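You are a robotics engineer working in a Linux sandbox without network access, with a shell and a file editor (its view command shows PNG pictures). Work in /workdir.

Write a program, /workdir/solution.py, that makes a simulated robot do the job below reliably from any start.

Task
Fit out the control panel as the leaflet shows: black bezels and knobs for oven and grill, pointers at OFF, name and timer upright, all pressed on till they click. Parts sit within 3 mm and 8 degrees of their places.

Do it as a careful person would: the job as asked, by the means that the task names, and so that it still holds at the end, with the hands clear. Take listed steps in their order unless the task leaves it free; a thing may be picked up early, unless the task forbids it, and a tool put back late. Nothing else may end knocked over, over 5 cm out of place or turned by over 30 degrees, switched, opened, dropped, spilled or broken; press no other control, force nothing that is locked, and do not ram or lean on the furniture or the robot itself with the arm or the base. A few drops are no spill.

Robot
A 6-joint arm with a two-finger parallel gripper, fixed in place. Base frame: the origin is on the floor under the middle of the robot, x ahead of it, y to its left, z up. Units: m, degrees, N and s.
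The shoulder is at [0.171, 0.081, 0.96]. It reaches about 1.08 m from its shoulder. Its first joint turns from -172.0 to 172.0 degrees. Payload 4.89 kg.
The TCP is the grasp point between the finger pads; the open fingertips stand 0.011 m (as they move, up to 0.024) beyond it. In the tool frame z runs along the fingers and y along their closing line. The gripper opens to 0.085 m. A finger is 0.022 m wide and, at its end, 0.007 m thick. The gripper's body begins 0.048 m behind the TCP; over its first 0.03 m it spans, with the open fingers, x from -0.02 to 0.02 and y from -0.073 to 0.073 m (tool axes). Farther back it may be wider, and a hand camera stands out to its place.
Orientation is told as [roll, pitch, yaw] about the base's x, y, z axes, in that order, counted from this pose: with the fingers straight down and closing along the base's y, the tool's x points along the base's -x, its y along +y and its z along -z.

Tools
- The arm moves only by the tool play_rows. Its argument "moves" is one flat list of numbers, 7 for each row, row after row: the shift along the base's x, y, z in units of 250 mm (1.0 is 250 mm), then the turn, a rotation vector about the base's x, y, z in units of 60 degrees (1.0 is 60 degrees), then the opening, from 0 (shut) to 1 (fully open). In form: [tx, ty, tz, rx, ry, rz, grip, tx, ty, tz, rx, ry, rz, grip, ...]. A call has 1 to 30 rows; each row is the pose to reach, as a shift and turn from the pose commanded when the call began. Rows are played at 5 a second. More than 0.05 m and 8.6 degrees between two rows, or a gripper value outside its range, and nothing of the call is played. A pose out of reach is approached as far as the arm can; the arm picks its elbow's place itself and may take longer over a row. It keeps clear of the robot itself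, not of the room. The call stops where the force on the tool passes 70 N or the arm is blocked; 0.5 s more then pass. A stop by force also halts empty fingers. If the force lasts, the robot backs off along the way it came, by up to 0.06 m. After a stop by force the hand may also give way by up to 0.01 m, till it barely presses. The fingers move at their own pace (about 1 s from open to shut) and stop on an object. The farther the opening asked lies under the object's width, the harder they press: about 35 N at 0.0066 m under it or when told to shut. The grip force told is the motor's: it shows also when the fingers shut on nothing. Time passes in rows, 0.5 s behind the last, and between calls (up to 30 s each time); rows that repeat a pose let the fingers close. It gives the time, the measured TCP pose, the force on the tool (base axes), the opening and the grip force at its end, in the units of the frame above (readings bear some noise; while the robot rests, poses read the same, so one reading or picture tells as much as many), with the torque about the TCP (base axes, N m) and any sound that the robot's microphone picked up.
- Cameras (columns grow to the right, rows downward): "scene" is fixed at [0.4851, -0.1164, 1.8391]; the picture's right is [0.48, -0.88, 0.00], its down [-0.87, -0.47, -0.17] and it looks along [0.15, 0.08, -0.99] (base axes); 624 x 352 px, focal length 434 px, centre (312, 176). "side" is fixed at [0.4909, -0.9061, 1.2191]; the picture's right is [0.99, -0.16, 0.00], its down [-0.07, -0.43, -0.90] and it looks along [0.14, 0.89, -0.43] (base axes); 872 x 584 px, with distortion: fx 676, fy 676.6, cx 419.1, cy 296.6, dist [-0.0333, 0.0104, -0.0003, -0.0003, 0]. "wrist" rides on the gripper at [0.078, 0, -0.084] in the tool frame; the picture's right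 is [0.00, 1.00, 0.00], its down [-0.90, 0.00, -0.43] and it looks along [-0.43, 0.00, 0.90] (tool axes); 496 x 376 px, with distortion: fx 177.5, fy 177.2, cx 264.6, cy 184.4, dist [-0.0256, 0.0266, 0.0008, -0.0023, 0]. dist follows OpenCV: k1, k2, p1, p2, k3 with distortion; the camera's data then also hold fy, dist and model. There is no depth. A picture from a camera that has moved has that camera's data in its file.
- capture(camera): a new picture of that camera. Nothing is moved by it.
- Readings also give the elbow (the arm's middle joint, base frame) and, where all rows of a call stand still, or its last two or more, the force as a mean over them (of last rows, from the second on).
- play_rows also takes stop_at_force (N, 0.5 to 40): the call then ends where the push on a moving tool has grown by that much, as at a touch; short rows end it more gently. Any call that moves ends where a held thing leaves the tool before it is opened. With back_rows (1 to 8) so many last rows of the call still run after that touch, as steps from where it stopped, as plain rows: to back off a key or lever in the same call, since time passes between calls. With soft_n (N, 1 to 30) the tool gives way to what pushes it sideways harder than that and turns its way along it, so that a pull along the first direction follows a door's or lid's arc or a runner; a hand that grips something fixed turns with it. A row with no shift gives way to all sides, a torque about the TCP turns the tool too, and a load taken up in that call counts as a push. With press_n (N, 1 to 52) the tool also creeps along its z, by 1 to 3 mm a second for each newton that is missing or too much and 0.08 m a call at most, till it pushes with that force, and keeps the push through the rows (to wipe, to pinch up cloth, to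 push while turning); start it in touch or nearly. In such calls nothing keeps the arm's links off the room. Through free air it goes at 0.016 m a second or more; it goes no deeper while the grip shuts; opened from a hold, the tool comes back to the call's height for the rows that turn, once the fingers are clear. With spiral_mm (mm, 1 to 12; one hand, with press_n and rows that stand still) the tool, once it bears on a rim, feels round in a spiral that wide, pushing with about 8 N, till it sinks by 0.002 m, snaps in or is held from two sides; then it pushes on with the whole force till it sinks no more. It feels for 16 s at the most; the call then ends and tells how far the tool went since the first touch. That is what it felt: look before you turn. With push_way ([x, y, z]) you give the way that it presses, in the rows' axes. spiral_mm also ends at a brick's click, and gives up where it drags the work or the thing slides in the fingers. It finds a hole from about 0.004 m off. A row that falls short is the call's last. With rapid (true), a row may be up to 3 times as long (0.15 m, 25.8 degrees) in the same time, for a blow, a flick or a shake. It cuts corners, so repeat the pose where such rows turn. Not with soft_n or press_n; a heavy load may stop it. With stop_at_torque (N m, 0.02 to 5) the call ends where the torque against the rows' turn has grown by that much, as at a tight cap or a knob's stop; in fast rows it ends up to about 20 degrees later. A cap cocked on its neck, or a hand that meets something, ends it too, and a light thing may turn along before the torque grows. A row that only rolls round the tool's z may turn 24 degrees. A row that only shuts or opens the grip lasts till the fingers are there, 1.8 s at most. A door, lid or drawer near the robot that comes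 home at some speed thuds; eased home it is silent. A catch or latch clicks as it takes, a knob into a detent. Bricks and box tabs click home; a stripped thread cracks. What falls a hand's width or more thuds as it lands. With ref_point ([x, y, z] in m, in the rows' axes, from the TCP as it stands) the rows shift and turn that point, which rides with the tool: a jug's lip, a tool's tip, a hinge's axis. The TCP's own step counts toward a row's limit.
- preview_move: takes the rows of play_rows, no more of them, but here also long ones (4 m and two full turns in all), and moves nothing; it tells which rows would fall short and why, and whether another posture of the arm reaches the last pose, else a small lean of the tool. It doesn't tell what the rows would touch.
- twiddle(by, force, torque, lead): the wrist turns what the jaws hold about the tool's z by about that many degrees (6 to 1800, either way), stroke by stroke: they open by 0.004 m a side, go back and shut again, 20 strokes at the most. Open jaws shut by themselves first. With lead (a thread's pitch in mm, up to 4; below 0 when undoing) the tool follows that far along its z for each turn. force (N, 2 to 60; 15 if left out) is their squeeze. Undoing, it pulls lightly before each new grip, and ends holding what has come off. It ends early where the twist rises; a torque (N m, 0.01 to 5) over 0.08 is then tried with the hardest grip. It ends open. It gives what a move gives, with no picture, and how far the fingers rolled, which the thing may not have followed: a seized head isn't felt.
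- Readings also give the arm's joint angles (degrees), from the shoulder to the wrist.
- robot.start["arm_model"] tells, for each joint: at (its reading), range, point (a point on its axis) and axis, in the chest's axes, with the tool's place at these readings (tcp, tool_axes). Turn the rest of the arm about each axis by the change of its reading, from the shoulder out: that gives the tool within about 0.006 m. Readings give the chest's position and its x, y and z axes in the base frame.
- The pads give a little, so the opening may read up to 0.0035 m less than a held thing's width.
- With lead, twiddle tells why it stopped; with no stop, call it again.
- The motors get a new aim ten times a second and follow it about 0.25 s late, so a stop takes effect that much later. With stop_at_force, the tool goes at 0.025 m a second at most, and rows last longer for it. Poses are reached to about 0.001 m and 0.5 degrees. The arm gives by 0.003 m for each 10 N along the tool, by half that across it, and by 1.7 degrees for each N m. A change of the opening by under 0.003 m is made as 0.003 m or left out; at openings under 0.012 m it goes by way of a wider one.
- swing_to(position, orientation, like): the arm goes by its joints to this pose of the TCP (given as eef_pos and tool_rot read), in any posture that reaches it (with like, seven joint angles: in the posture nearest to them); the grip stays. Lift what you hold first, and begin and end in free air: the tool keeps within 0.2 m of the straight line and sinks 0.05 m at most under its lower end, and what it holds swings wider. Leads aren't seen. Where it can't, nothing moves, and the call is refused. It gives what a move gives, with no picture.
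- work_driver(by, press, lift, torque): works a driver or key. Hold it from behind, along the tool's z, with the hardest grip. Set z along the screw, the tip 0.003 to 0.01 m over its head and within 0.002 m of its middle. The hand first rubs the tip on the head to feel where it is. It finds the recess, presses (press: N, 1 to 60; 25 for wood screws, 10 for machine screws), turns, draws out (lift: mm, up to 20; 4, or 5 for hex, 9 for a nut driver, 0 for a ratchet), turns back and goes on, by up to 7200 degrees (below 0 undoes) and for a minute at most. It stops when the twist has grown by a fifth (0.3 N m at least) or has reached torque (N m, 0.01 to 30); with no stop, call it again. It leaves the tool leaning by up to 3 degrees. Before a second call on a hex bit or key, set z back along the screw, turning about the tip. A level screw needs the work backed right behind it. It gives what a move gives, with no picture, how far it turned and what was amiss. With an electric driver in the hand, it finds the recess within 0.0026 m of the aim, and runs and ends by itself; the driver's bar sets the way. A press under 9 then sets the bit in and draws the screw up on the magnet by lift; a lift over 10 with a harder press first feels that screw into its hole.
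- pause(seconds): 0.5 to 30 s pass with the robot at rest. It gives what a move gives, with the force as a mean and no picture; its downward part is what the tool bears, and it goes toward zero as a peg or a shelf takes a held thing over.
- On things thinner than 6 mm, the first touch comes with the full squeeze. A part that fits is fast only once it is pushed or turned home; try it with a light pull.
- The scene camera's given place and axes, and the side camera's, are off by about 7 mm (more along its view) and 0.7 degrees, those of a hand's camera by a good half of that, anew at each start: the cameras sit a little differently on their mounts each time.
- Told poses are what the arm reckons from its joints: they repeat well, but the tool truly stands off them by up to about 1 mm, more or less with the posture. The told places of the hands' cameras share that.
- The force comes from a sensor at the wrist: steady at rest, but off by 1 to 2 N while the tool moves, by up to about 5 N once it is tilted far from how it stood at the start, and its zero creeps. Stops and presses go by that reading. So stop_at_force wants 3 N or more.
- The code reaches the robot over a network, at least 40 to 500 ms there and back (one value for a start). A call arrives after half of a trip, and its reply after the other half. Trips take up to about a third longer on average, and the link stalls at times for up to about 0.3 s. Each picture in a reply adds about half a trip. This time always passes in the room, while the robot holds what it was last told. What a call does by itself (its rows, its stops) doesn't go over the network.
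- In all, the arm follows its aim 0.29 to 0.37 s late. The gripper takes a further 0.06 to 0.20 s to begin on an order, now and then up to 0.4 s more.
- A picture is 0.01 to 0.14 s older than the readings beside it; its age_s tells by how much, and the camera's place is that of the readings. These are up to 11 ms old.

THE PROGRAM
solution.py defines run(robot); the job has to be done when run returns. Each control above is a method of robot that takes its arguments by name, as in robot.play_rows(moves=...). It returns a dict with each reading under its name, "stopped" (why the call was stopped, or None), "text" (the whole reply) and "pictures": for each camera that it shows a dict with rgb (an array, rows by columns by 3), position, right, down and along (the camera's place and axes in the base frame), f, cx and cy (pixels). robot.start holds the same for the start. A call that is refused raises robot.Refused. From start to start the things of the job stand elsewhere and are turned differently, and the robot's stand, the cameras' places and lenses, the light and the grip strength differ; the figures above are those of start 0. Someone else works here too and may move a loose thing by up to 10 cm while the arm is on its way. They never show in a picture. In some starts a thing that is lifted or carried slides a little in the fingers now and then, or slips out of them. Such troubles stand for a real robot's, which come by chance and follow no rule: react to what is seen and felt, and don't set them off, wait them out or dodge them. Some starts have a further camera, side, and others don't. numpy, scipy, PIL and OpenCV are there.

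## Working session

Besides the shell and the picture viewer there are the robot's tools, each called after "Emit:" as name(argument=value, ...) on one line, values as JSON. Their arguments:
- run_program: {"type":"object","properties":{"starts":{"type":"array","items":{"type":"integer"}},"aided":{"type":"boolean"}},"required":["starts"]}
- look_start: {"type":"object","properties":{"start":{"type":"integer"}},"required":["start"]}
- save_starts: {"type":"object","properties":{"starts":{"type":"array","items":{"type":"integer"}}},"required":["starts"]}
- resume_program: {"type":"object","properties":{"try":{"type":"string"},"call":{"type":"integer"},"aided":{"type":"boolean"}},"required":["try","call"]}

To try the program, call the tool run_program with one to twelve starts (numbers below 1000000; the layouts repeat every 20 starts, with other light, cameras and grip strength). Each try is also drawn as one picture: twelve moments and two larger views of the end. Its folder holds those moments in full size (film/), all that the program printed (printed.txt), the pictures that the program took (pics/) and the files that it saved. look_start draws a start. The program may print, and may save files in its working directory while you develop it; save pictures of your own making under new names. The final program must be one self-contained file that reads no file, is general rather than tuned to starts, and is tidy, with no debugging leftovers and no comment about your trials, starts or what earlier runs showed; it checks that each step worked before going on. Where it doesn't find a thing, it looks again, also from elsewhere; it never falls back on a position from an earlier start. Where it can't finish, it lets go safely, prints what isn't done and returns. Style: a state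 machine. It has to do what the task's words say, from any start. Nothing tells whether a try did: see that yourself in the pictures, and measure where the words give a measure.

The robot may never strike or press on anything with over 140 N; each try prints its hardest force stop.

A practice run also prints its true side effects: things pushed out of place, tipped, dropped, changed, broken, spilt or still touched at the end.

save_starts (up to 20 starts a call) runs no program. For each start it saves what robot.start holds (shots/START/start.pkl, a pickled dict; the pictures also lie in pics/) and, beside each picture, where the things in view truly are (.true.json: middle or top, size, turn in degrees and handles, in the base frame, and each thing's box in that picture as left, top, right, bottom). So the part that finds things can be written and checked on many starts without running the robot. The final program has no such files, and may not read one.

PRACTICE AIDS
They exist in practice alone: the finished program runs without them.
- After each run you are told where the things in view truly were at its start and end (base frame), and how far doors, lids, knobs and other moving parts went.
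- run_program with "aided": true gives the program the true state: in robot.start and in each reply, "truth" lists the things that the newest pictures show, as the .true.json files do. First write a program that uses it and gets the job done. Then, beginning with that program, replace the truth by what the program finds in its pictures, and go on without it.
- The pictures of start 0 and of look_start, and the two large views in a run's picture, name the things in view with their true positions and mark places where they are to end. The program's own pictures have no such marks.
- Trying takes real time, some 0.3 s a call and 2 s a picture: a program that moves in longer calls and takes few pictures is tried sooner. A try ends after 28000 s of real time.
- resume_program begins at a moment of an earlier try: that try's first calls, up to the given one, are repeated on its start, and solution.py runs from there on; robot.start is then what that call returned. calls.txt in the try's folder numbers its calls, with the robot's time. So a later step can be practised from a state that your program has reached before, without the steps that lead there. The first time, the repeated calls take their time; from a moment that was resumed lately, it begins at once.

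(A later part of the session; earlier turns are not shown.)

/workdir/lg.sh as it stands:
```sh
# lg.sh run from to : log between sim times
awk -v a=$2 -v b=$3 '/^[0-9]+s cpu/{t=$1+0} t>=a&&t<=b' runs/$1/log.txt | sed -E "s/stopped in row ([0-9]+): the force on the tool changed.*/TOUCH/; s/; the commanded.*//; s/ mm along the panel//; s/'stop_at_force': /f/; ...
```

```bash
cd /workdir; ls; wc -l src/*.py; cat build.sh
```

```text
all8.sh
base.py
build.sh
cal12.pkl
cal4.pkl
calib0.py
calib1.py
chk.py
dev.py
dev_hooks.py
dev_survey.py
gmm.py
hand0.py
lg.sh
mock.py
pics
runs
shots
solution.py
src
src_v1
src_v2
src_v3
src_v4
src_v5
src_v6
start0
t1.py
t10.py
t11.py
t12.py
t13.py
t14.py
t15.py
t16.py
t17.py
t2.py
t20.py
t21.py
t22.py
t23.py
t24.py
t25.py
t26.py
t27.py
t28.py
t29.py
t3.py
t30.py
t31.py
t32.py
t33.py
t34.py
t35.py
t36.py
t37.py
t38.py
t39.py
t4.py
t40.py
t5.py
t6.py
t7.py
t8.py
t9.py
v
vis_common.py
    77 src/00_head.py
   130 src/10_arm.py
    85 src/20_view.py
    97 src/30_panel.py
   137 src/40_shapes.py
   129 src/42_parts.py
    74 src/45_fixtures.py
    65 src/47_colours.py
   150 src/50_closeup.py
   207 src/55_search.py
   284 src/60_grasps.py
   140 src/70_bench.py
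   382 src/80_job.py
  1957 total
cd /workdir
if [ "$1" = final ]; then cat src/[0-9]*.py | grep -v '# DEV$' > solution.py; else cat src/[0-9]*.py dev_hooks.py > solution.py; fi
python3 -c "import ast;ast.parse(open('/workdir/solution.py').read())"; wc -l solution.py
```

```bash
cd /workdir; cat src/80_job.py
```

```text
# ---------------------------------------------------------------- the state machine

LOOKOUTS = [(0.60, -0.05, 1.05), (0.62, 0.22, 1.05), (0.62, -0.30, 1.05)]
# Rows of camera places in the panel's frame: first x, last x, pictures, y, height over the floor, yaw of the hand.
SURVEY_ROWS = [(-0.31, 0.21, 5, -0.03, 0.94, 0), (0.45, -0.48, 10, -0.27, 0.94, 0),
               (-0.40, 0.53, 10, -0.14, 0.94, 180), (0.31, -0.21, 5, -0.01, 0.98, 180)]
INSPECTION_ROW = (-0.34, 0.34, 9, -0.06, 0.96, 0)
TRIES_A_ROUND, ROUNDS, MOST_SURVEYS = 16, 2, 7
HOVER, LIFT_CLEAR, HEADROOM, OVER_LOOSE_PARTS = 0.03, 0.024, 0.012, TRAY_TOP + 0.03
CARRYING_LANE = -0.16  # y in the panel's frame: over the back of the trays
PRESS_FORCES = (30, 35)
ENTERED = 7.5 * MM  # a part no higher than this over its seat has found its way in
NO_LOAD = np.zeros((0, 3))


class State(Enum):
    (FIND_PANEL, SURVEY, CHOOSE, PLAN_PART, SEARCH, LOOK, GRASP, LIFT, CARRY, GIVE_BACK, SET_DOWN, INSERT, PRESS,
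     INSPECT, LEAVE, DONE) = range(16)


class Job:
    """Each state is a method that does one step, checks it and returns the next state."""

    def __init__(self, robot):
        self.robot, self.arm, self.bench = robot, Arm(robot), Bench()
        self.state, self.surveys, self.panel_in_doubt = State.FIND_PANEL, 0, False
        self.seat = self.part = self.plan = self.terrain = self.lost_at = None

    def run(self):
        while self.state is not State.DONE:
            dev_state(self)  # DEV
            try:
                self.state = getattr(self, self.state.name.lower())()
            except self.robot.Refused as refusal:
                print("The robot refused a move:", refusal)
                self.state = State.DONE if self.state is State.LEAVE else State.LEAVE

    # ------------------------------------------------------------ moves and pictures

    def picture(self, keep=True):
        picture = self.robot.capture(camera="wrist")["pictures"]["wrist"]
        view = View(picture, self.arm.tool, self.arm.opening, self.bench.mount)
        if keep:
            self.bench.views.append(view)
        return view

    def outline(self, load):
        """Points on the hand and on its load, in the tool frame."""
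        openings = (self.arm.opening, self.arm.opening if len(load) else self.arm.grip)
        narrow, wide = sorted(round(opening, 3) for opening in openings)
        return np.vstack([*hand_probes(wide, narrow)[1:], load])

    def shortfall(self, poses, load):
        """How much higher each pose has to be for the hand and its load to pass safely."""
        poses, points = np.array(poses), self.outline(load)
        room = self.terrain.room(poses, points, [3])[0]
        return HEADROOM - np.minimum(room, apply(poses, points)[..., 2].min(1) - OVER_LOOSE_PARTS)

    def travel(self, goal, load=NO_LOAD):
        """Go to a pose, or as low over it as is safe, and no higher on the way than it takes; False if stopped."""
        start, goal = self.arm.tool, shifted(goal, max(0, self.shortfall([goal], load)[0]) * UP)
        path = np.array([start] + straight_path(start, goal, 0.01))
        short = self.shortfall(path, load)
        height = (path[:, 2, 3] + short)[short > 0].max(initial=0)
        over_start, over_goal = (shifted(pose, max(0, height - pose[2, 3]) * UP) for pose in (start, goal))
        return self.arm.move(over_start, over_goal, goal)

    def leave_the_edge(self, load):
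        """Bring a load from the table's front edge to the carrying lane, low for as long as the way is free,
        so that it stays on the table if it slips; False if stopped."""
        arm, panel, ways = self.arm, self.bench.panel, []
        depth = CARRYING_LANE - apply(inverse(panel), arm.tool[:3, 3])[1]
        if depth < 0.02:
            return True
        for slant in (0, -0.5, 0.5, -1, 1):
            shifts = np.outer(np.arange(0, depth, 4 * MM), panel[:3, :2] @ (slant, 1))
            path = pose_of(arm.tool[:3, 3] + shifts, arm.tool[:3, :3])
            possible = np.logical_and.accumulate(reachable(path) & (self.terrain.wrist_room(path) > 0.01))
            low = np.logical_and.accumulate(self.terrain.room(path, self.outline(load), [2])[0] > 4 * MM)
            ways.append((path[possible & low], path[possible]))
        low_way, whole_way = max(ways, key=lambda way: len(way[0]))
        dev_note("edge", depth / MM, [len(way[0]) * 4 for way in ways], len(whole_way) * 4)  # DEV
        if len(low_way) > 2 and not arm.move(low_way[-1], step=0.02):
            return False
        return len(whole_way) - len(low_way) < 5 or self.travel(whole_way[-1], load)

    def picture_from(self, camera, yaw):
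        """Take a picture with the camera at, or safely over, this place."""
        tool = leaning_pose(camera, CAMERA_IN_TOOL, yaw)
        if tool is not None:
            self.travel(tool)
            self.picture()

    def picture_row(self, row, offset=(0, 0)):
        first_x, last_x, count, y, height, yaw = row
        self.arm.grip = FULL_OPENING
        for x in np.linspace(first_x, last_x, count):
            place = apply(self.bench.panel, (x + offset[0], y + offset[1], height - PANEL_TOP))
            self.picture_from(place, yaw + yaw_of(self.bench.panel))

    def let_go(self, opening):
        self.arm.move_fingers(opening)
        self.arm.move(shifted(self.arm.tool, HOVER * backing(self.arm.tool)))

    def put_down_here(self):
        self.arm.feel_to(shifted(self.arm.tool, (TABLE_TOP - self.arm.tool[2, 3]) * UP), 4)
        self.let_go(min(self.arm.opening + 0.012, FULL_OPENING))

    def hover(self):
        """Open the fingers for the planned grasp and bring them over it."""
        self.arm.grip = self.plan.start.opening
        return self.travel(shifted(self.plan.tool, (HOVER + 0.01) * backing(self.plan.tool)))

    # ------------------------------------------------------------ helpers for decisions

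    @property
    def gripping(self):
        return self.arm.grip == 0 and self.arm.opening > 3 * MM

    @property
    def held_as_planned(self):
        pinch = self.plan.pinch
        return self.gripping and (pinch.rough or -5 * MM < self.arm.opening - pinch.width * MM < 3 * MM)

    def planned(self, part, aside=False):
        """Plan the next move of a part: toward the seat in hand, or only out of the way."""
        seat = self.seat if part.kind is self.seat.kind else self.bench.seat_for(part.kind)
        direct = not aside and seat is self.seat and part.legible and part.failures % 2 == 0
        self.part, self.plan = part, plan_move(self.bench.terrain(part), part, self.bench.seat_pose(seat), direct)
        return self.plan is not None

    def lose(self, place):
        """The part isn't where it should be: look for it round a place."""
        self.lost_at = place
        return State.SEARCH

    def lose_from_hand(self):
        """The part has left the fingers.  Over its seat it may have dropped into that, where it hardly shows."""
        place = self.arm.tool[:3, 3]
        self.seat.in_doubt = self.plan.goal.seated and np.linalg.norm((place - self.plan.goal.pose[:3, 3])[:2]) < 0.04
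        self.panel_in_doubt |= self.seat.in_doubt
        return self.lose(place)

    # ------------------------------------------------------------ states: finding things

    def find_panel(self):
        views = [View(self.robot.start["pictures"]["scene"])]
        for lookout in LOOKOUTS:
            self.arm.move(pose_of(lookout, TOOL_DOWN))
            views.append(self.picture(keep=False))
            self.bench.panel = find_panel(views)
            if self.bench.panel is not None:
                return State.SURVEY
        return State.LEAVE

    def survey(self):
        """Picture the panel and both trays, from other places each time.  What shows nowhere may be in its seat."""
        bench, first = self.bench, len(self.bench.views)
        if self.surveys < MOST_SURVEYS:
            self.terrain = bench.terrain()
            for row in SURVEY_ROWS:
                self.picture_row(row, [(0, 0), (0.05, 0.03), (-0.05, -0.03)][self.surveys % 3])
            self.surveys += 1
            if not bench.take_stock(first):
                return State.SURVEY
        if self.seat:
            self.seat.in_doubt = not any(part.may_be(self.seat.kind) for part in bench.loose)
        return State.CHOOSE if bench.trays else State.LEAVE

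    def choose(self):
        """Take the next seat in the leaflet's order; one that has had its tries waits for the next round."""
        bench = self.bench
        self.terrain = bench.terrain()
        open_seats = [seat for seat in bench.seats if bench.ready(seat) and seat.tries < ROUNDS * TRIES_A_ROUND]
        self.seat = min(open_seats, key=lambda seat: seat.tries // TRIES_A_ROUND, default=None)
        step = self.seat.step if self.seat else math.inf
        if self.panel_in_doubt or any(seat.filled and not seat.inspected and seat.step < step for seat in bench.seats):
            return State.INSPECT
        if self.seat is None:
            return State.LEAVE
        self.seat.tries += 1
        if self.seat.in_doubt and bench.nothing_astray(self.seat):
            self.terrain = bench.terrain()
            return State.PRESS
        self.seat.in_doubt = False
        return State.PLAN_PART

    def plan_part(self):
        """Plan a move for a part that fits the seat, or for one that is in that part's way."""
        bench, kind = self.bench, self.seat.kind
        parts = sorted((part for part in bench.loose if part.may_be(kind)),
                       key=lambda part: (part.kind is not kind, part.failures, round(-part.middle[2], 2), -part.edges))
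        if not parts:
            self.seat.tries += TRIES_A_ROUND // 4
            return State.SURVEY
        distances = {other: np.linalg.norm(other.middle - parts[0].middle) - other.kind.radius
                     for other in bench.loose if other not in parts and other.kind in bench.wanted}
        neighbours = sorted((other for other in distances if distances[other] < 0.06), key=distances.get)
        if any(self.planned(part) for part in parts + neighbours):
            return State.LOOK
        self.seat.tries += TRIES_A_ROUND // 8
        bench.loose.remove(parts[0])
        return self.lose(parts[0].middle)

    def search(self):
        """Picture the surroundings of the place where a part went missing."""
        first, self.terrain, self.arm.grip = len(self.bench.views), self.bench.terrain(), FULL_OPENING
        for x, y in ((0.02, -0.09), (0.02, 0.0), (0.02, 0.09), (-0.12, 0.09), (-0.12, 0.0), (-0.12, -0.09)):
            self.picture_from(np.array([*(self.lost_at[:2] + (x, y)), 0.95]), 0)
        self.bench.review(first, self.lost_at, 0.15)
        return State.CHOOSE

    def look(self):
        """Picture the part from near by, last from just over it, and plan the grasp on that."""
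        bench, kind, spot, first = self.bench, self.part.kind, self.part.middle, len(self.bench.views)
        aside = unit(self.plan.tool[:3, 1] * (1, 1, 0))
        self.arm.grip = self.plan.start.opening
        for side in (-1, 1):
            self.picture_from(spot + 0.07 * side * aside + 0.13 * UP, math.degrees(math.atan2(-aside[0], aside[1])))
        self.hover()
        self.picture()
        bench.review(first, spot, 0.08)
        near = [part for part in bench.loose if part.kind is kind and np.linalg.norm(part.middle - spot) < 0.02]
        part = bench.examine(near[0]) if near else None
        if not part or part.kind is not kind:
            return self.lose(spot)
        dev_part(self, part)  # DEV
        self.terrain = bench.terrain()
        return State.GRASP if self.planned(part) else State.CHOOSE

    # ------------------------------------------------------------ states: moving a part

    def grasp(self):
        arm, plan = self.arm, self.plan
        if self.hover():
            arm.feel_to(plan.tool, 7)
        if gap(arm.tool, plan.tool)[0] < 2.5 * MM:
            if plan.reach_in:
                arm.feel_to(shifted(plan.tool, plan.reach_in * self.bench.panel[:3, 1]), 7, 1.5 * MM)
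            arm.move_fingers(0)
            if plan.reach_in:
                arm.feel_to(plan.tool, 15)
            if self.held_as_planned:
                closing = arm.tool[:3, 1]
                centred = shifted(arm.tool, closing * (closing @ (plan.tool - arm.tool)[:3, 3]))
                plan.grasp = inverse(plan.start.pose) @ centred
                return State.LIFT
        return self.leave_it()

    def leave_it(self):
        """Let go of a part that can't be taken this way, and remember that."""
        self.part.failures += 1
        self.bench.mishaps.append(self.plan.tool)
        self.let_go(self.plan.start.opening)
        return State.CHOOSE

    def lift(self):
        """Draw the part out from under the panel's edge and raise it.  One that is fast in its seat stays there."""
        arm, bench, part = self.arm, self.bench, self.part
        local = apply(inverse(bench.panel) @ self.plan.start.pose, part.kind.corners)
        under = (local[:, 1] + PANEL_SIZE[1] / 2).max() + 2 * MM
        if under > 0 and local[:, 2].max() < -8 * MM and np.abs(local[:, 0]).min() < PANEL_SIZE[0] / 2:
            arm.feel_to(shifted(arm.tool, MM * UP - under * bench.panel[:3, 1]), 15)
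        if not arm.feel_to(shifted(arm.tool, LIFT_CLEAR * UP), 12) and self.gripping:
            if part.kind is self.seat.kind and differ(part.kind, part.pose, bench.seat_pose(self.seat)) < 3 * MM:
                self.seat.filled = True
                bench.loose.remove(part)
            return self.leave_it()
        bench.loose.remove(part)
        self.terrain = bench.terrain()
        return State.CARRY

    def carry(self):
        """Bring the part away from the table's front edge, and then over its goal."""
        arm, plan = self.arm, self.plan
        load = apply(inverse(plan.grasp), self.part.kind.edge_points[0])
        over_goal = shifted(plan.goal.pose @ plan.grasp, 0.015 * UP)
        arrived = self.gripping and self.leave_the_edge(load) and self.gripping and self.travel(over_goal, load)
        if not self.gripping:
            return self.lose_from_hand()
        if plan.goal.seated:
            return State.INSERT if arrived and self.held_as_planned else State.GIVE_BACK
        if arrived:
            return State.SET_DOWN
        self.put_down_here()
        return self.lose(arm.tool[:3, 3])

    def give_back(self):
        """Head for a rest with a part that doesn't go into its seat as it is held."""
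        self.panel_in_doubt = True
        self.bench.mishaps.append(self.plan.goal.pose @ self.plan.grasp)
        self.arm.feel_to(shifted(self.arm.tool, LIFT_CLEAR * UP), 25)
        self.plan.goal = plan_rest(self.terrain, self.part.kind, self.plan, self.arm.tool[:3, 3]) or self.plan.start
        return State.CARRY

    def set_down(self):
        plan = self.plan
        self.arm.feel_to(shifted(plan.goal.pose @ plan.grasp, -2 * MM * UP), 4, 3 * MM)
        self.let_go(plan.goal.opening)
        self.bench.loose.append(Part(self.part.kind, plan.goal.pose, first_view=len(self.bench.views)))
        return State.CHOOSE

    def insert(self):
        """Lower the part into its seat, feeling round for it if it lands on the rim."""
        arm, plan, seat = self.arm, self.plan, self.seat
        goal, clicks = plan.goal.pose @ plan.grasp, arm.clicks
        home = goal[2, 3] - plan.goal.pose[2, 3] + self.bench.seat_pose(seat)[2, 3]
        all_the_way = max(goal[2, 3], home + 2 * MM * seat.kind.clicks) + 2 * MM
        arm.feel_to(goal, 5, 2.5 * MM)
        for spiral, low_enough in ((4, all_the_way), (7, home + ENTERED)):
            if arm.tool[2, 3] > low_enough and self.gripping and arm.clicks == clicks:
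                arm.push_down(10, spiral_mm=spiral)
        dev_note("inserted", (arm.tool[:3, 3] - goal[:3, 3]) / MM)  # DEV
        seat.clicked = arm.clicks > clicks
        if not self.gripping:
            return self.lose_from_hand()
        if arm.tool[2, 3] > home + ENTERED and not seat.clicked:
            return State.GIVE_BACK
        self.let_go(plan.goal.opening)
        return State.PRESS

    def press(self):
        """Feel that the part is in its seat, and press it home with the fingertips; take out one that won't go."""
        arm, bench, seat, clicks = self.arm, self.bench, self.seat, self.arm.clicks
        kind, pose = seat.kind, bench.seat_pose(seat)
        home, arm.grip = plan_press(self.terrain, kind, pose)
        arrived = self.travel(shifted(home, (0.04 if seat.in_doubt else 0.014) * UP))
        if arrived:
            arm.feel_to(shifted(home, -6 * MM * UP), 4, 2.5 * MM)
        rise = arm.tool[2, 3] - home[2, 3]
        felt, entered = arrived and rise > -3.5 * MM, arrived and -3.5 * MM < rise < ENTERED
        for force in PRESS_FORCES:
            if entered and not seat.filled:
                arm.push_down(force)
                seat.clicked |= arm.clicks > clicks
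                rise = arm.tool[2, 3] - home[2, 3]
                dev_note("pressed", force, (arm.tool[:3, 3] - home[:3, 3]) / MM, arm.clicks - clicks)  # DEV
                seat.filled = rise < 2.5 * MM and (seat.clicked or not kind.clicks and rise > -2.5 * MM)
        arm.move(shifted(arm.tool, (HOVER + 0.015) * UP))
        looked, seat.in_doubt = seat.in_doubt, False
        if seat.filled:
            return State.CHOOSE
        seat.inspected, self.panel_in_doubt = False, True
        upside_down = kind.face_cue == "click" and rise < 2.5 * MM
        standing = Part(kind, shifted(kind.both_ways(pose)[0] if upside_down else pose, max(0, rise) * UP),
                        first_view=len(bench.views))
        if (entered or felt and looked) and self.planned(standing, aside=True):
            bench.loose.append(standing)
            self.terrain = bench.terrain()
            return State.GRASP
        seat.in_doubt = felt
        return self.lose(pose[:3, 3])

    # ------------------------------------------------------------ states: checking and ending

    def inspect(self):
        """See where the panel stands now, and that the parts fitted since the last inspection sit in their places."""
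        bench, first, self.panel_in_doubt = self.bench, len(self.bench.views), False
        self.picture_row(INSPECTION_ROW)
        bench.follow_panel(bench.views[first:])
        for seat in bench.seats:
            if seat.filled and not seat.inspected and not bench.inspect(seat, bench.views[first:]):
                return self.lose(bench.seat_pose(seat)[:3, 3])
        return State.CHOOSE

    def leave(self):
        """Put down whatever is in the hand and take the hand clear of the table."""
        if self.gripping:
            self.put_down_here()
        if self.terrain:
            self.travel(pose_of(LOOKOUTS[0], TOOL_DOWN))
        return State.DONE


def run(robot):
    job = Job(robot)
    job.run()
    for seat in job.bench.seats:
        if not seat.filled:
            print("Not done:", seat)
```

```bash
cd /workdir; export OMP_NUM_THREADS=1 OPENBLAS_NUM_THREADS=1; bash build.sh; cat dev_hooks.py; timeout 500 python3 mock.py | tail -15
```

```text
2064 solution.py


import time, pickle, resource
_T = dict(t=0, n=0, k=0)
def _f(x):
    if isinstance(x, (np.ndarray, list, tuple)): return '(' + ' '.join(_f(v) for v in x) + ')'
    if isinstance(x, (float, np.floating)): return f'{x:.2f}' if abs(x) < 1 else f'{x:.1f}'
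    return str(x)
_LOG = []
def dev_note(*a):
    open('log.txt', 'a').write('    ' + ' '.join(_f(x) for x in a) + '\n')
def dev_call(arm, poses, options, reply):
    _T['t'] = reply['time_s']; _T['n'] += 1
    heard = [l for l in reply['text'].splitlines() if l.startswith('heard')]
    dev_note('call', len(poses), {k: v for k, v in options.items() if k != 'push_way'} or '', 'err', (arm.tool[:3, 3] - poses[-1][:3, 3]) / MM, gap(arm.tool, poses[-1])[1], 'F', reply['force'], 'w', arm.opening / MM, str(reply['stopped'] or '')[:150], *heard)
    if 'spiral_mm' in options: dev_note(reply['text'][:400].replace('\n', ' | '))
def dev_state(job):
    s = f"{_T['t']:.0f}s cpu{time.process_time():.0f} {job.state.name} {job.seat or ''}"
    if job.state is State.GRASP:
        pl = job.plan; g = pl.goal.pose @ pl.grasp
        s += f" pinch{job.part.kind.pinches.index(pl.pinch) if pl.pinch in job.part.kind.pinches else 'RESCUE'} cost{pl.cost:.1f} lean{angle_between(pl.tool[:3,2],-UP):.0f}>{angle_between(g[:3,2],-UP):.0f} open{pl.start.opening*1000:.0f} " + (f"rise{(pl.goal.pose[2,3]-job.bench.seat_pose(job.seat)[2,3])*1000:.1f}" if pl.goal.seated else 'REST')
    if job.state in (State.INSPECT, State.LOOK): s += f" rss{resource.getrusage(0).ru_maxrss//1024}"
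    open('log.txt', 'a').write(s + '\n')
    if job.state in (State.SEARCH, State.SURVEY, State.GIVE_BACK, State.LEAVE): print(s.replace(' mm along the panel', ''))
    if job.state is State.CHOOSE and not _T.get('dumped') == job.surveys:
        _T['dumped'] = job.surveys
        for q in job.bench.loose: dev_note('found', q.kind.name, q.middle * 1000, angle_between(q.pose[:3, 2], UP), q.colour, q.edges, q.level, q.legible)
def _draw(cu, items, zoom=3):
    im = cv2.resize(np.clip(cu.colours, 0, 255).astype(np.uint8), None, fx=zoom, fy=zoom, interpolation=cv2.INTER_CUBIC)
    for shape, pose, col in items:
        a = shape.seen_from(pose, cu.eyes); pts = shape.aspects[0][a] @ pose[:3, :3].T + pose[:3, 3]
        px, _, ok = cu.locate(cu.matrices, pts)
        for p in px[ok]:
            x, y = np.round((p + 0.5) * zoom - 0.5).astype(int); im[max(y, 0):y + 2, max(x, 0):x + 2] = col
    return np.hstack(np.split(im, len(cu.eyes)))
def _save(name, im):
    _T['k'] += 1; n = f"d{_T['k']:03d}_{name.replace(' ', '_')}.png"; cv2.imwrite(n, np.ascontiguousarray(im[..., ::-1])); return n
def _truth(view, q):
    best = None
    for t in (view.truth.get('things', []) if isinstance(view.truth, dict) else view.truth or []):
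        d = np.array(t['centre']) - q.middle
        if q.kind.name.split()[0] in t['name'] and q.kind.name.split()[-1] in t['name'] and (best is None or np.linalg.norm(d) < np.linalg.norm(best[0])): best = (d, t)
    if best and np.linalg.norm(best[0]) < 0.03:
        return ['TRUE d', best[0] / MM, 'tool', best[0] @ view.tool[:3, :3] / MM, 'tilt', best[1]['tilt'], 'yaw', best[1]['yaw'], 'exp yaw', yaw_of(q.pose)]
    return []
def dev_part(job, q):
    b = job.bench
    cu = Closeup(best_views(b.views[q.first_view:], q.middle, b.fixtures), q.middle, q.kind.radius + 0.012, b.things(q), b.felt)
    dev_note('part', q.kind.name, q.middle * 1000, 'tilt', angle_between(q.pose[:3, 2], UP), 'yaw', yaw_of(q.pose), q.colour, q.edges, q.level, q.legible, _save('look_' + q.kind.name, _draw(cu, [(q.kind, q.pose, (0, 255, 255))], 2)), *_truth(b.views[-1], q))
class DropJob(Job):
    rng, spoiled = None, set()
    def look(self):
        state = Job.look(self)
        k = self.part.kind
        if state is State.GRASP and k.name.split()[-1] in FLIP and self.seat not in self.spoiled and self.rng.random() < FLIP[k.name.split()[-1]]:
            flipped = self.part.pose @ pose_of(k.middle) @ pose_of((0, 0, 0), turn(X, 180)) @ pose_of(-k.middle)
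            plan = plan_rescue(self.bench.terrain(self.part), Part(k, flipped))
            if plan:
                self.spoiled.add(self.seat); self.plan = plan; dev_note('TEST flip')
        return state
    def carry(self):
        rng, arm = self.rng, self.arm
        if self.gripping and self.seat not in self.spoiled and self.plan.goal.seated and rng.random() < DROP:
            for _ in range(50):
                place = apply(self.bench.panel, (rng.uniform(-0.3, 0.3), rng.uniform(-0.18, -0.02), 0.005))
                rot = turn(turn(UP, rng.uniform(0, 360))[:, 0], rng.uniform(0, 60)) @ turn(UP, rng.uniform(-60, 60)) @ arm.tool[:3, :3]
                goal = pose_of(place, rot)
                if rot[2, 2] < -0.6 and reachable(goal, 25) and reachable(shifted(goal, 0.08 * UP), 22):
                    self.spoiled.add(self.seat)
                    self.travel(goal, apply(inverse(self.plan.grasp), self.part.kind.edge_points[0]))
                    arm.move_fingers(FULL_OPENING); dev_note('TEST drop at', apply(inverse(self.bench.panel), arm.tool[:3, 3]) / MM)
                    return self.lose_from_hand()
        return Job.carry(self)
class ResumeJob(Job):
    flipped = False
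    def find_panel(self):
        for s in self.bench.seats[:TEST['filled']]: s.filled = s.inspected = s.clicked = True
        for s in self.bench.seats[TEST['until']:]: s.tries = 99
        self.arm.move(shifted(self.arm.tool, 0.1 * UP))
        views = []
        for lookout in LOOKOUTS:
            self.arm.move(pose_of(lookout, TOOL_DOWN)); views.append(self.picture(keep=False))
        self.bench.panel = find_panel(views)
        return State.SURVEY
    def look(self):
        if self.part.kind is FRAME and TEST.get('flip') and not self.flipped:
            self.flipped = True; self.part.pose = FRAME.both_ways(self.part.pose)[0]; dev_note('TEST flip')
        return Job.look(self)
FLIP, DROP, TEST = dict(bezel=0.3), 0.55, dict(filled=12, until=13, flip=True)
def run(robot):
    capture = robot.capture
    def cap(**k):
        r = capture(**k); View.truth = r.get('truth'); return r
    job = Job(robot)
    if robot.start['time_s'] > 5:
        job = ResumeJob(robot)
    elif robot.start.get('truth'):
        job = DropJob(robot); job.rng = np.random.default_rng(int(robot.start['pictures']['wrist']['rgb'].sum()))
    job.robot = type('R', (), dict(capture=staticmethod(cap), start=robot.start, Refused=robot.Refused))
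    try:
        job.run()
    finally:
        b = job.bench
        pickle.dump(dict(panel=b.panel, mount=b.mount, trays=[p for _, p in b.trays], felt=b.felt), open('bench.pkl', 'wb'))
        with open('views.pkl', 'wb') as f:
            for w in b.views: pickle.dump({k: v for k, v in w.__dict__.items() if k != 'cover'}, f)
    print('undone', [str(s) for s in b.seats if not s.filled], 'tries', [s.tries for s in b.seats], 'rss', resource.getrusage(0).ru_maxrss // 1024)
20 221
349s cpu125 LEAVE 
[] 351
```

```bash
cd /workdir; cat src/00_head.py src/10_arm.py src/70_bench.py
```

```text
"""Fit out a cooker's control panel: button, timer, lamps and name, then bezels and frame, then knobs.

The hand camera is calibrated on the panel's print, every part is located in 6 degrees of freedom
by fitting its model to several pictures, and a planner picks collision-free grasps, setting a part
down in between where it has to be turned over.  Lengths are in metres, angles in degrees unless named.
"""
import math
from dataclasses import dataclass, replace
from enum import Enum
from functools import cache, cached_property, lru_cache

import cv2
import numpy as np
from scipy.optimize import least_squares
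from scipy.spatial import ConvexHull
from scipy.spatial.transform import Rotation

cv2.setNumThreads(1)

MM = 0.001
UP = np.array([0.0, 0.0, 1.0])
TABLE_TOP, TRAY_TOP, PANEL_TOP = 0.740, 0.752, 0.778


# ---------------------------------------------------------------- poses (4 x 4 matrices)

def turn(axis, degrees):
    return Rotation.from_rotvec(unit(np.asarray(axis, float)) * math.radians(degrees)).as_matrix()


def pose_of(position=(0, 0, 0), rotation=np.eye(3)):
    position, rotation = np.asarray(position, float), np.asarray(rotation, float)
    pose = np.zeros(np.broadcast_shapes(position.shape[:-1], rotation.shape[:-2]) + (4, 4))
    pose[..., :3, :3], pose[..., :3, 3], pose[..., 3, 3] = rotation, position, 1
    return pose


def flat_pose(x, y, z, yaw):
    return pose_of((x, y, z), turn(UP, yaw))


def shifted(pose, by):
    pose = pose.copy()
    pose[..., :3, 3] += by
    return pose


def inverse(pose):
    back = np.swapaxes(pose[..., :3, :3], -1, -2)
    return pose_of(-(back @ pose[..., :3, 3:])[..., 0], back)


def apply(pose, points):
    """Points (n x 3) moved by one pose, or by each of a stack of poses."""
    points = np.asarray(points, float)
    if pose.ndim == 2:
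        return points @ pose[:3, :3].T + pose[:3, 3]
    return points @ np.swapaxes(pose[:, :3, :3], 1, 2) + pose[:, None, :3, 3]


def unit(vectors):
    return vectors / np.maximum(np.linalg.norm(vectors, axis=-1, keepdims=True), 1e-12)


def angle_between(a, b):
    return math.degrees(math.acos(float(np.clip(unit(a) @ unit(b), -1, 1))))


def yaw_of(pose):
    return math.degrees(math.atan2(pose[1, 0], pose[0, 0]))


def gap(a, b):
    """Distance and angle between two poses."""
    angle = Rotation.from_matrix(a[:3, :3].T @ b[:3, :3]).magnitude()
    return float(np.linalg.norm(a[:3, 3] - b[:3, 3])), math.degrees(angle)


# ---------------------------------------------------------------- arm and hand

TOOL_DOWN = np.diag([-1.0, 1.0, -1.0])
SHOULDER = np.array([0.06, 0.0, 0.96])
UPPER_ARM, FOREARM, SIDE_OFFSET, WRIST_LINK, TOOL_LENGTH = 0.425, 0.392, 0.134, 0.100, 0.242
FULL_OPENING, PAD_HALF_WIDTH, PAD_LENGTH, PAD_THICKNESS = 0.085, 0.011, 0.0375, 0.0075
CAMERA_IN_TOOL = np.array([0.078, 0.0, -0.084])


def fingertip(opening):
    """How far the fingertips stand beyond the TCP."""
    return np.sqrt(0.0575 ** 2 - (opening / 2 - 0.0057) ** 2) - 0.033


def hand_solids(opening):
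    """Corner points of the convex pieces of the hand, in the tool frame; the two pads come first."""
    y, z = opening / 2, float(fingertip(opening))
    swing = math.atan2(y - 0.0057, z + 0.033) - 0.70
    ky = 0.0306 + 0.0315 * math.cos(swing) + 0.0038 * math.sin(swing)
    kz = -0.0835 - 0.0315 * math.sin(swing) - 0.0038 * math.cos(swing)
    outlines = [
        (PAD_HALF_WIDTH, [(y, z), (y + PAD_THICKNESS, z), (y + PAD_THICKNESS, z - PAD_LENGTH), (y, z - PAD_LENGTH)]),
        (0.008, [(y + 0.0075, z - 0.006), (y + 0.013, z - 0.007), (y + 0.015, z - 0.036), (y + 0.0075, z - 0.038)]),
        (0.0195, [(y + 0.001, z - 0.041), (y + 0.006, z - 0.038), (y + 0.014, z - 0.041), (y + 0.014, z - 0.049),
                  (0.019, -0.081), (0.007, -0.081), (0.007, -0.074)]),
        (0.0145, [(y + 0.008, z - 0.038), (y + 0.030, z - 0.045), (y + 0.032, z - 0.052), (ky + 0.007, kz + 0.002),
                  (ky, kz - 0.007), (ky - 0.012, kz), (y + 0.012, z - 0.052)])]
    solids = [np.array([(sx * half, side * a, b) for sx in (-1, 1) for a, b in outline])
              for half, outline in outlines for side in (-1, 1)]
    palm = [(0.020, -0.047), (0.043, -0.080), (0.037, -0.095)]
    return solids + [np.array([(sx * 0.012, side * a, b) for sx in (-1, 1) for side in (-1, 1) for a, b in palm])]


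def posture(tool):
    """Inverse kinematics of one or many tool poses: the wrist's angles (radians), elbow bend, wrist points."""
    along, across = tool[..., :3, 2], tool[..., :3, 0]
    wrist = tool[..., :3, 3] - TOOL_LENGTH * along - SHOULDER
    radius = np.maximum(np.hypot(wrist[..., 0], wrist[..., 1]), SIDE_OFFSET)
    heading = np.arctan2(wrist[..., 1], wrist[..., 0]) - np.arcsin(SIDE_OFFSET / radius)
    ahead = np.stack([np.cos(heading), np.sin(heading), 0 * heading], -1)
    left = np.cross(UP, ahead)
    pitch = np.arctan2(-(along * ahead).sum(-1), -along[..., 2])
    link = ahead * np.cos(pitch)[..., None] - UP * np.sin(pitch)[..., None]
    roll = np.arctan2((np.cross(across, link) * along).sum(-1), -(across * link).sum(-1))
    forearm_end = wrist - WRIST_LINK * link - SIDE_OFFSET * left
    bend = ((forearm_end ** 2).sum(-1) - UPPER_ARM ** 2 - FOREARM ** 2) / (2 * UPPER_ARM * FOREARM)
    angles = np.stack([heading, pitch, np.arcsin(np.clip((along * left).sum(-1), -1, 1)), roll], -1)
    joints = np.stack([wrist, forearm_end + SIDE_OFFSET * left, forearm_end], -2) + SHOULDER
    return angles, np.degrees(np.arccos(np.clip(bend, -1, 1))), joints


def orientation(angles):
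    """The tool's rotation for the wrist angles that posture() gives."""
    return Rotation.from_euler("ZYX", angles[..., :3]).as_matrix() @ TOOL_DOWN @ \
        Rotation.from_rotvec(angles[..., 3:] * UP).as_matrix()


def reachable(tool, least_bend=18):
    angles, bend, _ = posture(tool)
    return (bend > least_bend) & (bend < 145) & (np.abs(angles[..., 3]) < math.radians(168))


def leaning_pose(point, offset, yaw, least_bend=28):
    """The tool pose that has its point `offset` at `point`, leaning outward no more than the reach asks."""
    sideways = np.cross(np.asarray(point) - SHOULDER, UP)
    for lean in range(0, 50, 2):
        rotation = turn(sideways, lean) @ turn(UP, yaw) @ TOOL_DOWN
        tool = pose_of(point - rotation @ offset, rotation)
        if reachable(tool, least_bend):
            return tool
    return None


def straight_path(start, goal, step):
    """Poses along a straight line, the wrist turning the way that keeps it within its range."""
    first, last = posture(start)[0], posture(goal)[0]
    count = max(1, math.ceil(gap(start, goal)[0] / step))
    while True:
        share = np.linspace(0, 1, count + 1)[:, None]
        poses = pose_of(start[:3, 3] + share * (goal - start)[:3, 3], orientation(first + share * (last - first)))
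        if max(gap(a, b)[1] for a, b in zip(poses, poses[1:])) < 8:
            return list(poses[1:])
        count += 1


class Arm:
    """Moves the tool to absolute poses and keeps the newest readings."""

    def __init__(self, robot):
        self.robot, self.grip, self.clicks = robot, FULL_OPENING, 0
        self.read(robot.start)

    def read(self, reply):
        rotation = Rotation.from_euler("xyz", reply["tool_rot"], degrees=True).as_matrix() @ TOOL_DOWN
        self.tool, self.opening = pose_of(reply["eef_pos"], rotation), reply["gripper_width"]
        self.clicks += sum(line.startswith("heard") and ("snap" in line or "click" in line)
                           for line in reply["text"].splitlines())

    def play(self, poses, **options):
        """One call of play_rows through these poses; True if it ran to its end."""
        moves = []
        for pose in poses:
            twist = Rotation.from_matrix(pose[:3, :3] @ self.tool[:3, :3].T).as_rotvec(degrees=True)
            moves += [*((pose[:3, 3] - self.tool[:3, 3]) / 0.25), *(twist / 60), self.grip / FULL_OPENING]
        reply = self.robot.play_rows(moves=[float(value) for value in moves], **options)
        self.read(reply)
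        dev_call(self, poses, options, reply)  # DEV
        if reply["stopped"] and "left the tool" in reply["stopped"] and self.grip == 0:
            self.move_fingers(0)
        return not reply["stopped"]

    def move(self, *goals, step=0.044, **options):
        """Go straight from pose to pose; False if something stopped the move."""
        poses = [self.tool]
        for goal in goals:
            if goal is goals[-1] or gap(poses[-1], goal) > (2 * MM, 0):
                poses += straight_path(poses[-1], goal, step)
        return all(self.play(poses[first:first + 30], **options) for first in range(1, len(poses), 30))

    def feel_to(self, goal, force, step=5 * MM):
        """Go slowly toward a pose; False if a touch ended the move."""
        return self.move(goal, step=step, stop_at_force=force)

    def push_down(self, force, **options):
        self.play([self.tool] * 6, press_n=force, push_way=[0, 0, -1], **options)

    def move_fingers(self, opening):
        self.grip = opening
        self.play([self.tool])


# ---------------------------------------------------------------- what is known of the table

@dataclass(eq=False)
class Seat:
    """The place of a part in the panel's frame (mm), the leaflet's step that fills it, and how far that has got."""

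    step: int
    kind: Kind
    place: tuple
    tries: int = 0
    clicked: bool = False
    filled: bool = False
    inspected: bool = False
    in_doubt: bool = False

    def __str__(self):
        return f"{self.kind.name} at {self.place[0]:.0f} mm along the panel"


def leaflet_order():
    """The seats in the order of the leaflet's steps; oven and grill are the two on the right."""
    dials = [((x, SPINDLE_ROW / MM), x > 100) for x in SPINDLES[::-1] / MM]
    return [Seat(2, BUTTON, (*BUTTON_HOLE, 0)), Seat(2, TIMER, (*TIMER_POCKET, -12)), Seat(2, RED_LAMP, (260, 50, 0)),
            Seat(2, ORANGE_LAMP, (190, 50, 0)), Seat(2, NAME, (-120, 50, 0)),
            *[Seat(3, BLACK_BEZEL if black else BRASS_BEZEL, (*spindle, 0)) for spindle, black in dials],
            Seat(3, FRAME, (*TIMER_POCKET, 0)),
            *[Seat(4, BLACK_KNOB if black else BRASS_KNOB, (*spindle, 9)) for spindle, black in dials]]


class Bench:
    """The pictures taken so far, and the fixtures and parts found in them."""

    def __init__(self):
        self.seats, self.loose, self.views, self.trays, self.mishaps = leaflet_order(), [], [], [], []
        self.mount, self.panel, self.felt = np.eye(4), None, None

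    def seat_pose(self, seat):
        return self.panel @ pose_of(np.array(seat.place) * MM)

    def seat_for(self, kind):
        return next(seat for seat in self.seats if seat.kind is kind and not seat.filled)

    def ready(self, seat):
        """Whether a seat is empty and what goes under its part is in place."""
        under = [other for other in self.seats if other.place[:2] == seat.place[:2] and other.step < seat.step]
        return not seat.filled and all(other.filled for other in under)

    @property
    def fixtures(self):
        """The table, the panel with what is fitted to it, the leaflet and the trays, as (shape, pose)."""
        front = min([pose[0, 3] for _, pose in self.trays], default=self.panel[0, 3] - 0.2) - 0.115
        return [(TABLE, pose_of((front, self.panel[1, 3], TABLE_TOP))), (PANEL, self.panel), (LEAFLET, self.panel),
                *self.trays, *[(seat.kind, self.seat_pose(seat)) for seat in self.seats if seat.filled]]

    def others(self, part):
        return [other for other in self.loose if other is not part]

    def things(self, without=None):
        return self.fixtures + shapes_of(self.others(without))

    def terrain(self, without=None):
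        return Terrain(self.panel, self.things(without), self.mishaps)

    @property
    def wanted(self):
        return [kind for kind in KINDS if any(seat.kind is kind and not seat.filled for seat in self.seats)]

    def take_stock(self, first):
        """Calibrate the camera and find the panel, the trays and the parts in the views from `first` on."""
        if not self.trays:
            views = self.views[first:]
            panel, sightings = fit_panel(views, self.panel, PRINT_SEARCHES, self.mount)
            trays = find_trays(views, panel) if sightings >= 20 else []
            if len(trays) < 2:
                return False
            self.panel, self.trays, self.felt = panel, trays, felt_colour(views, trays)
        self.loose = []
        self.add_finds(first, self.panel @ pose_of((0.02, -0.13, TABLE_TOP - PANEL_TOP)), 0.58, 0.22)
        return True

    def add_finds(self, first, centre, half_x, half_y):
        grid = plane_grid(centre, half_x, half_y, 2 * MM)
        found = find_parts(self.views[first:], grid, self.wanted, self.fixtures, self.loose, self.felt)
        self.loose += [replace(part, first_view=first) for part in found]

    def refit(self, part, views, **options):
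        """The part as these views show it near its known pose; None if too few of them see that place."""
        views = best_views(views, part.middle, self.fixtures)
        if len(views) < 2:
            return None
        closeup = Closeup(views, part.middle, part.kind.radius + 0.012, self.things(part), self.felt)
        return fitted(closeup, part.kind, [part.pose], **options)

    def still_there(self, part, views):
        again = self.refit(part, views)
        if again: dev_note("still", part.kind.name, again.colour, again.edges, differ(part.kind, again.pose, part.pose) / MM)  # DEV
        return again is None or again.convincing and differ(part.kind, again.pose, part.pose) < 5 * MM

    def review(self, first, spot, reach):
        """Bring the parts round a spot up to date with the views from `first` on."""
        self.loose = [part for part in self.loose
                      if np.linalg.norm((part.middle - spot)[:2]) > reach or self.still_there(part, self.views[first:])]
        self.add_finds(first, pose_of((*spot[:2], TABLE_TOP)), reach, reach)

    def examine(self, part):
        """The part as all views of it show it, in place of what was known; None if they show none."""
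        seen = identify(self.views[part.first_view:], part.middle, self.wanted, self.fixtures, self.others(part),
                        self.felt, guess=part)
        self.loose.remove(part)
        if seen:
            self.loose.append(replace(seen, first_view=part.first_view, failures=part.failures))
        return seen and self.loose[-1]

    def follow_panel(self, views):
        """Take up the panel's new pose if these views show that it has been shifted."""
        rough = find_panel(views)
        panel, sightings = fit_panel(views, self.panel if rough is None else rough, PRINT_SEARCHES)
        dev_note("panel", sightings, gap(panel, self.panel)[0] / MM, gap(panel, self.panel)[1])  # DEV
        if sightings >= 15 and np.greater(gap(panel, self.panel), (1.5 * MM, 0.3)).any():
            self.panel = panel

    def nothing_astray(self, seat):
        """Whether no loose part lies near a seat, save its own right in it, which then counts as loose no more."""
        pose = self.seat_pose(seat)
        near = [part for part in self.loose if np.linalg.norm(part.middle - pose[:3, 3]) < 0.05]
        if any(part.kind is not seat.kind or differ(part.kind, part.pose, pose) > 3 * MM for part in near):
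            return False
        self.loose = [part for part in self.loose if part not in near]
        return True

    def inspect(self, seat, views):
        """Whether these views show a seat's part within 3 mm and 8 degrees of its place; if not, it is in doubt."""
        seat.filled, seat.inspected, pose = False, True, self.seat_pose(seat)
        seen = self.refit(Part(seat.kind, pose), views, freedom=np.eye(6)[[0, 1, 5] if seat.kind.twins else [0, 1]])
        if seen: dev_note("inspected", seat, seen.colour, seen.edges, gap(seen.pose, pose)[0] / MM, gap(seen.pose, pose)[1])  # DEV
        seat.filled = bool(seen and seen.edges > 0.25 and np.less(gap(seen.pose, pose), (3 * MM, 8)).all())
        seat.in_doubt = not seat.filled
        return seat.filled
```

```bash
cd /workdir; sed -i 's/dict(filled=12, until=13, flip=True)/dict(filled=1, until=2)/' dev_hooks.py; bash build.sh; sed -n 90,110p runs/015_start96/calls.txt | cut -c1-160
```

```text
2064 solution.py
90 169.6 s play_rows
91 171.4 s play_rows
92 172.8 s play_rows
93 177.5 s play_rows
94 180.4 s play_rows
95 185.9 s play_rows
96 187.3 s play_rows
97 188.4 s play_rows
98 189.7 s play_rows
99 191.9 s play_rows
100 193.0 s play_rows
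101 195.1 s play_rows
102 195.4 s capture
103 197.1 s play_rows
104 197.3 s capture
105 199.1 s play_rows
106 199.4 s capture
107 216.0 s play_rows
108 216.3 s capture
109 217.8 s play_rows
110 218.1 s capture
```

Emit:
resume_program(try="015_start96", call=100)

```text
start 96: the program ran to its end; ended at 448 s after 144 calls; force stops 0; side effects: none; picture: runs/018_start96/film.png
truly, at the start (base frame, m): blue control panel middle [0.985, -0.046, 0.77], turned -90.0 degrees; brass bezel middle [0.712, 0.349, 0.756], turned -28.0 degrees; brass bezel middle [0.746, 0.239, 0.756], turned -90.0 degrees; brass bezel middle [0.746, 0.071, 0.756], turned -90.0 degrees; brass bezel middle [0.746, -0.013, 0.756], turned -90.0 degrees; brass bezel middle [0.835, 0.345, 0.756], turned 155.0 degrees; black bezel middle [0.764, 0.148, 0.756], turned -163.0 degrees; black bezel middle [0.824, 0.239, 0.756], turned -90.0 degrees; timer module middle [0.782, -0.294, 0.763], turned 138.0 degrees; brass pointer knob middle [0.747, -0.126, 0.766], turned -70.0 degrees; brass pointer knob middle [0.699, -0.285, 0.763], turned -63.0 degrees; brass pointer knob middle [0.698, -0.364, 0.762], turned -59.0 degrees; brass pointer knob middle [0.839, -0.102, 0.766], turned 17.0 degrees; brass pointer knob middle [0.824, -0.2, 0.766], turned -160.0 degrees; black pointer knob middle [0.76, -0.221, 0.766], turned -20.0 degrees; black pointer knob middle [0.772, -0.501, 0.766], turned 129.0 degrees
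truly, at the end (base frame, m): blue control panel middle [0.985, -0.046, 0.77], turned -90.0 degrees; brass bezel middle [0.712, 0.349, 0.756], turned -28.0 degrees; brass bezel middle [0.746, 0.239, 0.756], turned -90.0 degrees; brass bezel middle [0.746, 0.071, 0.756], turned -90.0 degrees; brass bezel middle [0.746, -0.013, 0.756], turned -90.0 degrees; brass bezel middle [0.835, 0.345, 0.756], turned 155.0 degrees; black bezel middle [0.764, 0.148, 0.756], turned -163.0 degrees; black bezel middle [0.824, 0.239, 0.756], turned -90.0 degrees; timer module middle [1.009, -0.151, 0.777], turned -90.0 degrees; brass pointer knob middle [0.747, -0.126, 0.766], turned -70.0 degrees; brass pointer knob middle [0.699, -0.285, 0.763], turned -63.0 degrees; brass pointer knob middle [0.698, -0.364, 0.762], turned -59.0 degrees; brass pointer knob middle [0.839, -0.102, 0.766], turned 17.0 degrees; brass pointer knob middle [0.824, -0.2, 0.766], turned -160.0 degrees; black pointer knob middle [0.76, -0.221, 0.766], turned -20.0 degrees; black pointer knob middle [0.772, -0.501, 0.766], turned 129.0 degrees
204s cpu1 SURVEY 
276s cpu61 SURVEY timer at 105
440s cpu113 LEAVE 
undone ['red lamp at 260 mm along the panel', 'orange lamp at 190 mm along the panel', 'name plate at -120 mm along the panel', 'black bezel at 260 mm along the panel', 'black bezel at 190 mm along the panel', 'brass bezel at 20 mm along the panel', 'brass bezel at -50 mm along the panel', 'brass bezel at -120 mm along the panel', 'brass bezel at -190 mm along the panel', 'brass bezel at -260 mm along the panel', 'timer frame at 105 mm along the panel', 'black knob at 260 mm along the panel', 'black knob at 190 mm along the panel', 'brass knob at 20 mm along the panel', 'brass knob at -50 mm along the panel',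 'brass knob at -120 mm along the panel', 'brass knob at -190 mm along the panel', 'brass knob at -260 mm along the panel'] tries [0, 6, 99, 99, 99, 99, 99, 99, 99, 99, 99, 99, 99, 99, 99, 99, 99, 99, 99, 99] rss 316
```

```bash
cd /workdir; bash lg.sh 018_start96 270 450 | grep -v "^    call [0-9]*  err.*w [0-9.]* $" | grep -v found | cut -c1-200 | tail -30
```

```text
276s cpu61 CHOOSE 
276s cpu61 PLAN_PART timer at 105
276s cpu61 SURVEY timer at 105
378s cpu109 CHOOSE timer at 105
378s cpu109 PRESS timer at 105
    call 19 {f4} err (-0.12 -0.08 5.2) 0.23 F (0.70 -0.10 0.10) w 0.00 TOUCH
    call 6 {'press_n': 30} err (-0.20 0.10 -0.20) 0.41 F (-4.6 1.8 30.0) w 0.00 
    pressed 30 (-0.32 0.02 -1.0) 0
420s cpu110 CHOOSE timer at 105
420s cpu110 INSPECT  rss316
    panel 40 0.03 0.01
    inspected timer at 105 0.01 0.52 0.47 0.14
440s cpu113 CHOOSE 
440s cpu113 LEAVE 
```

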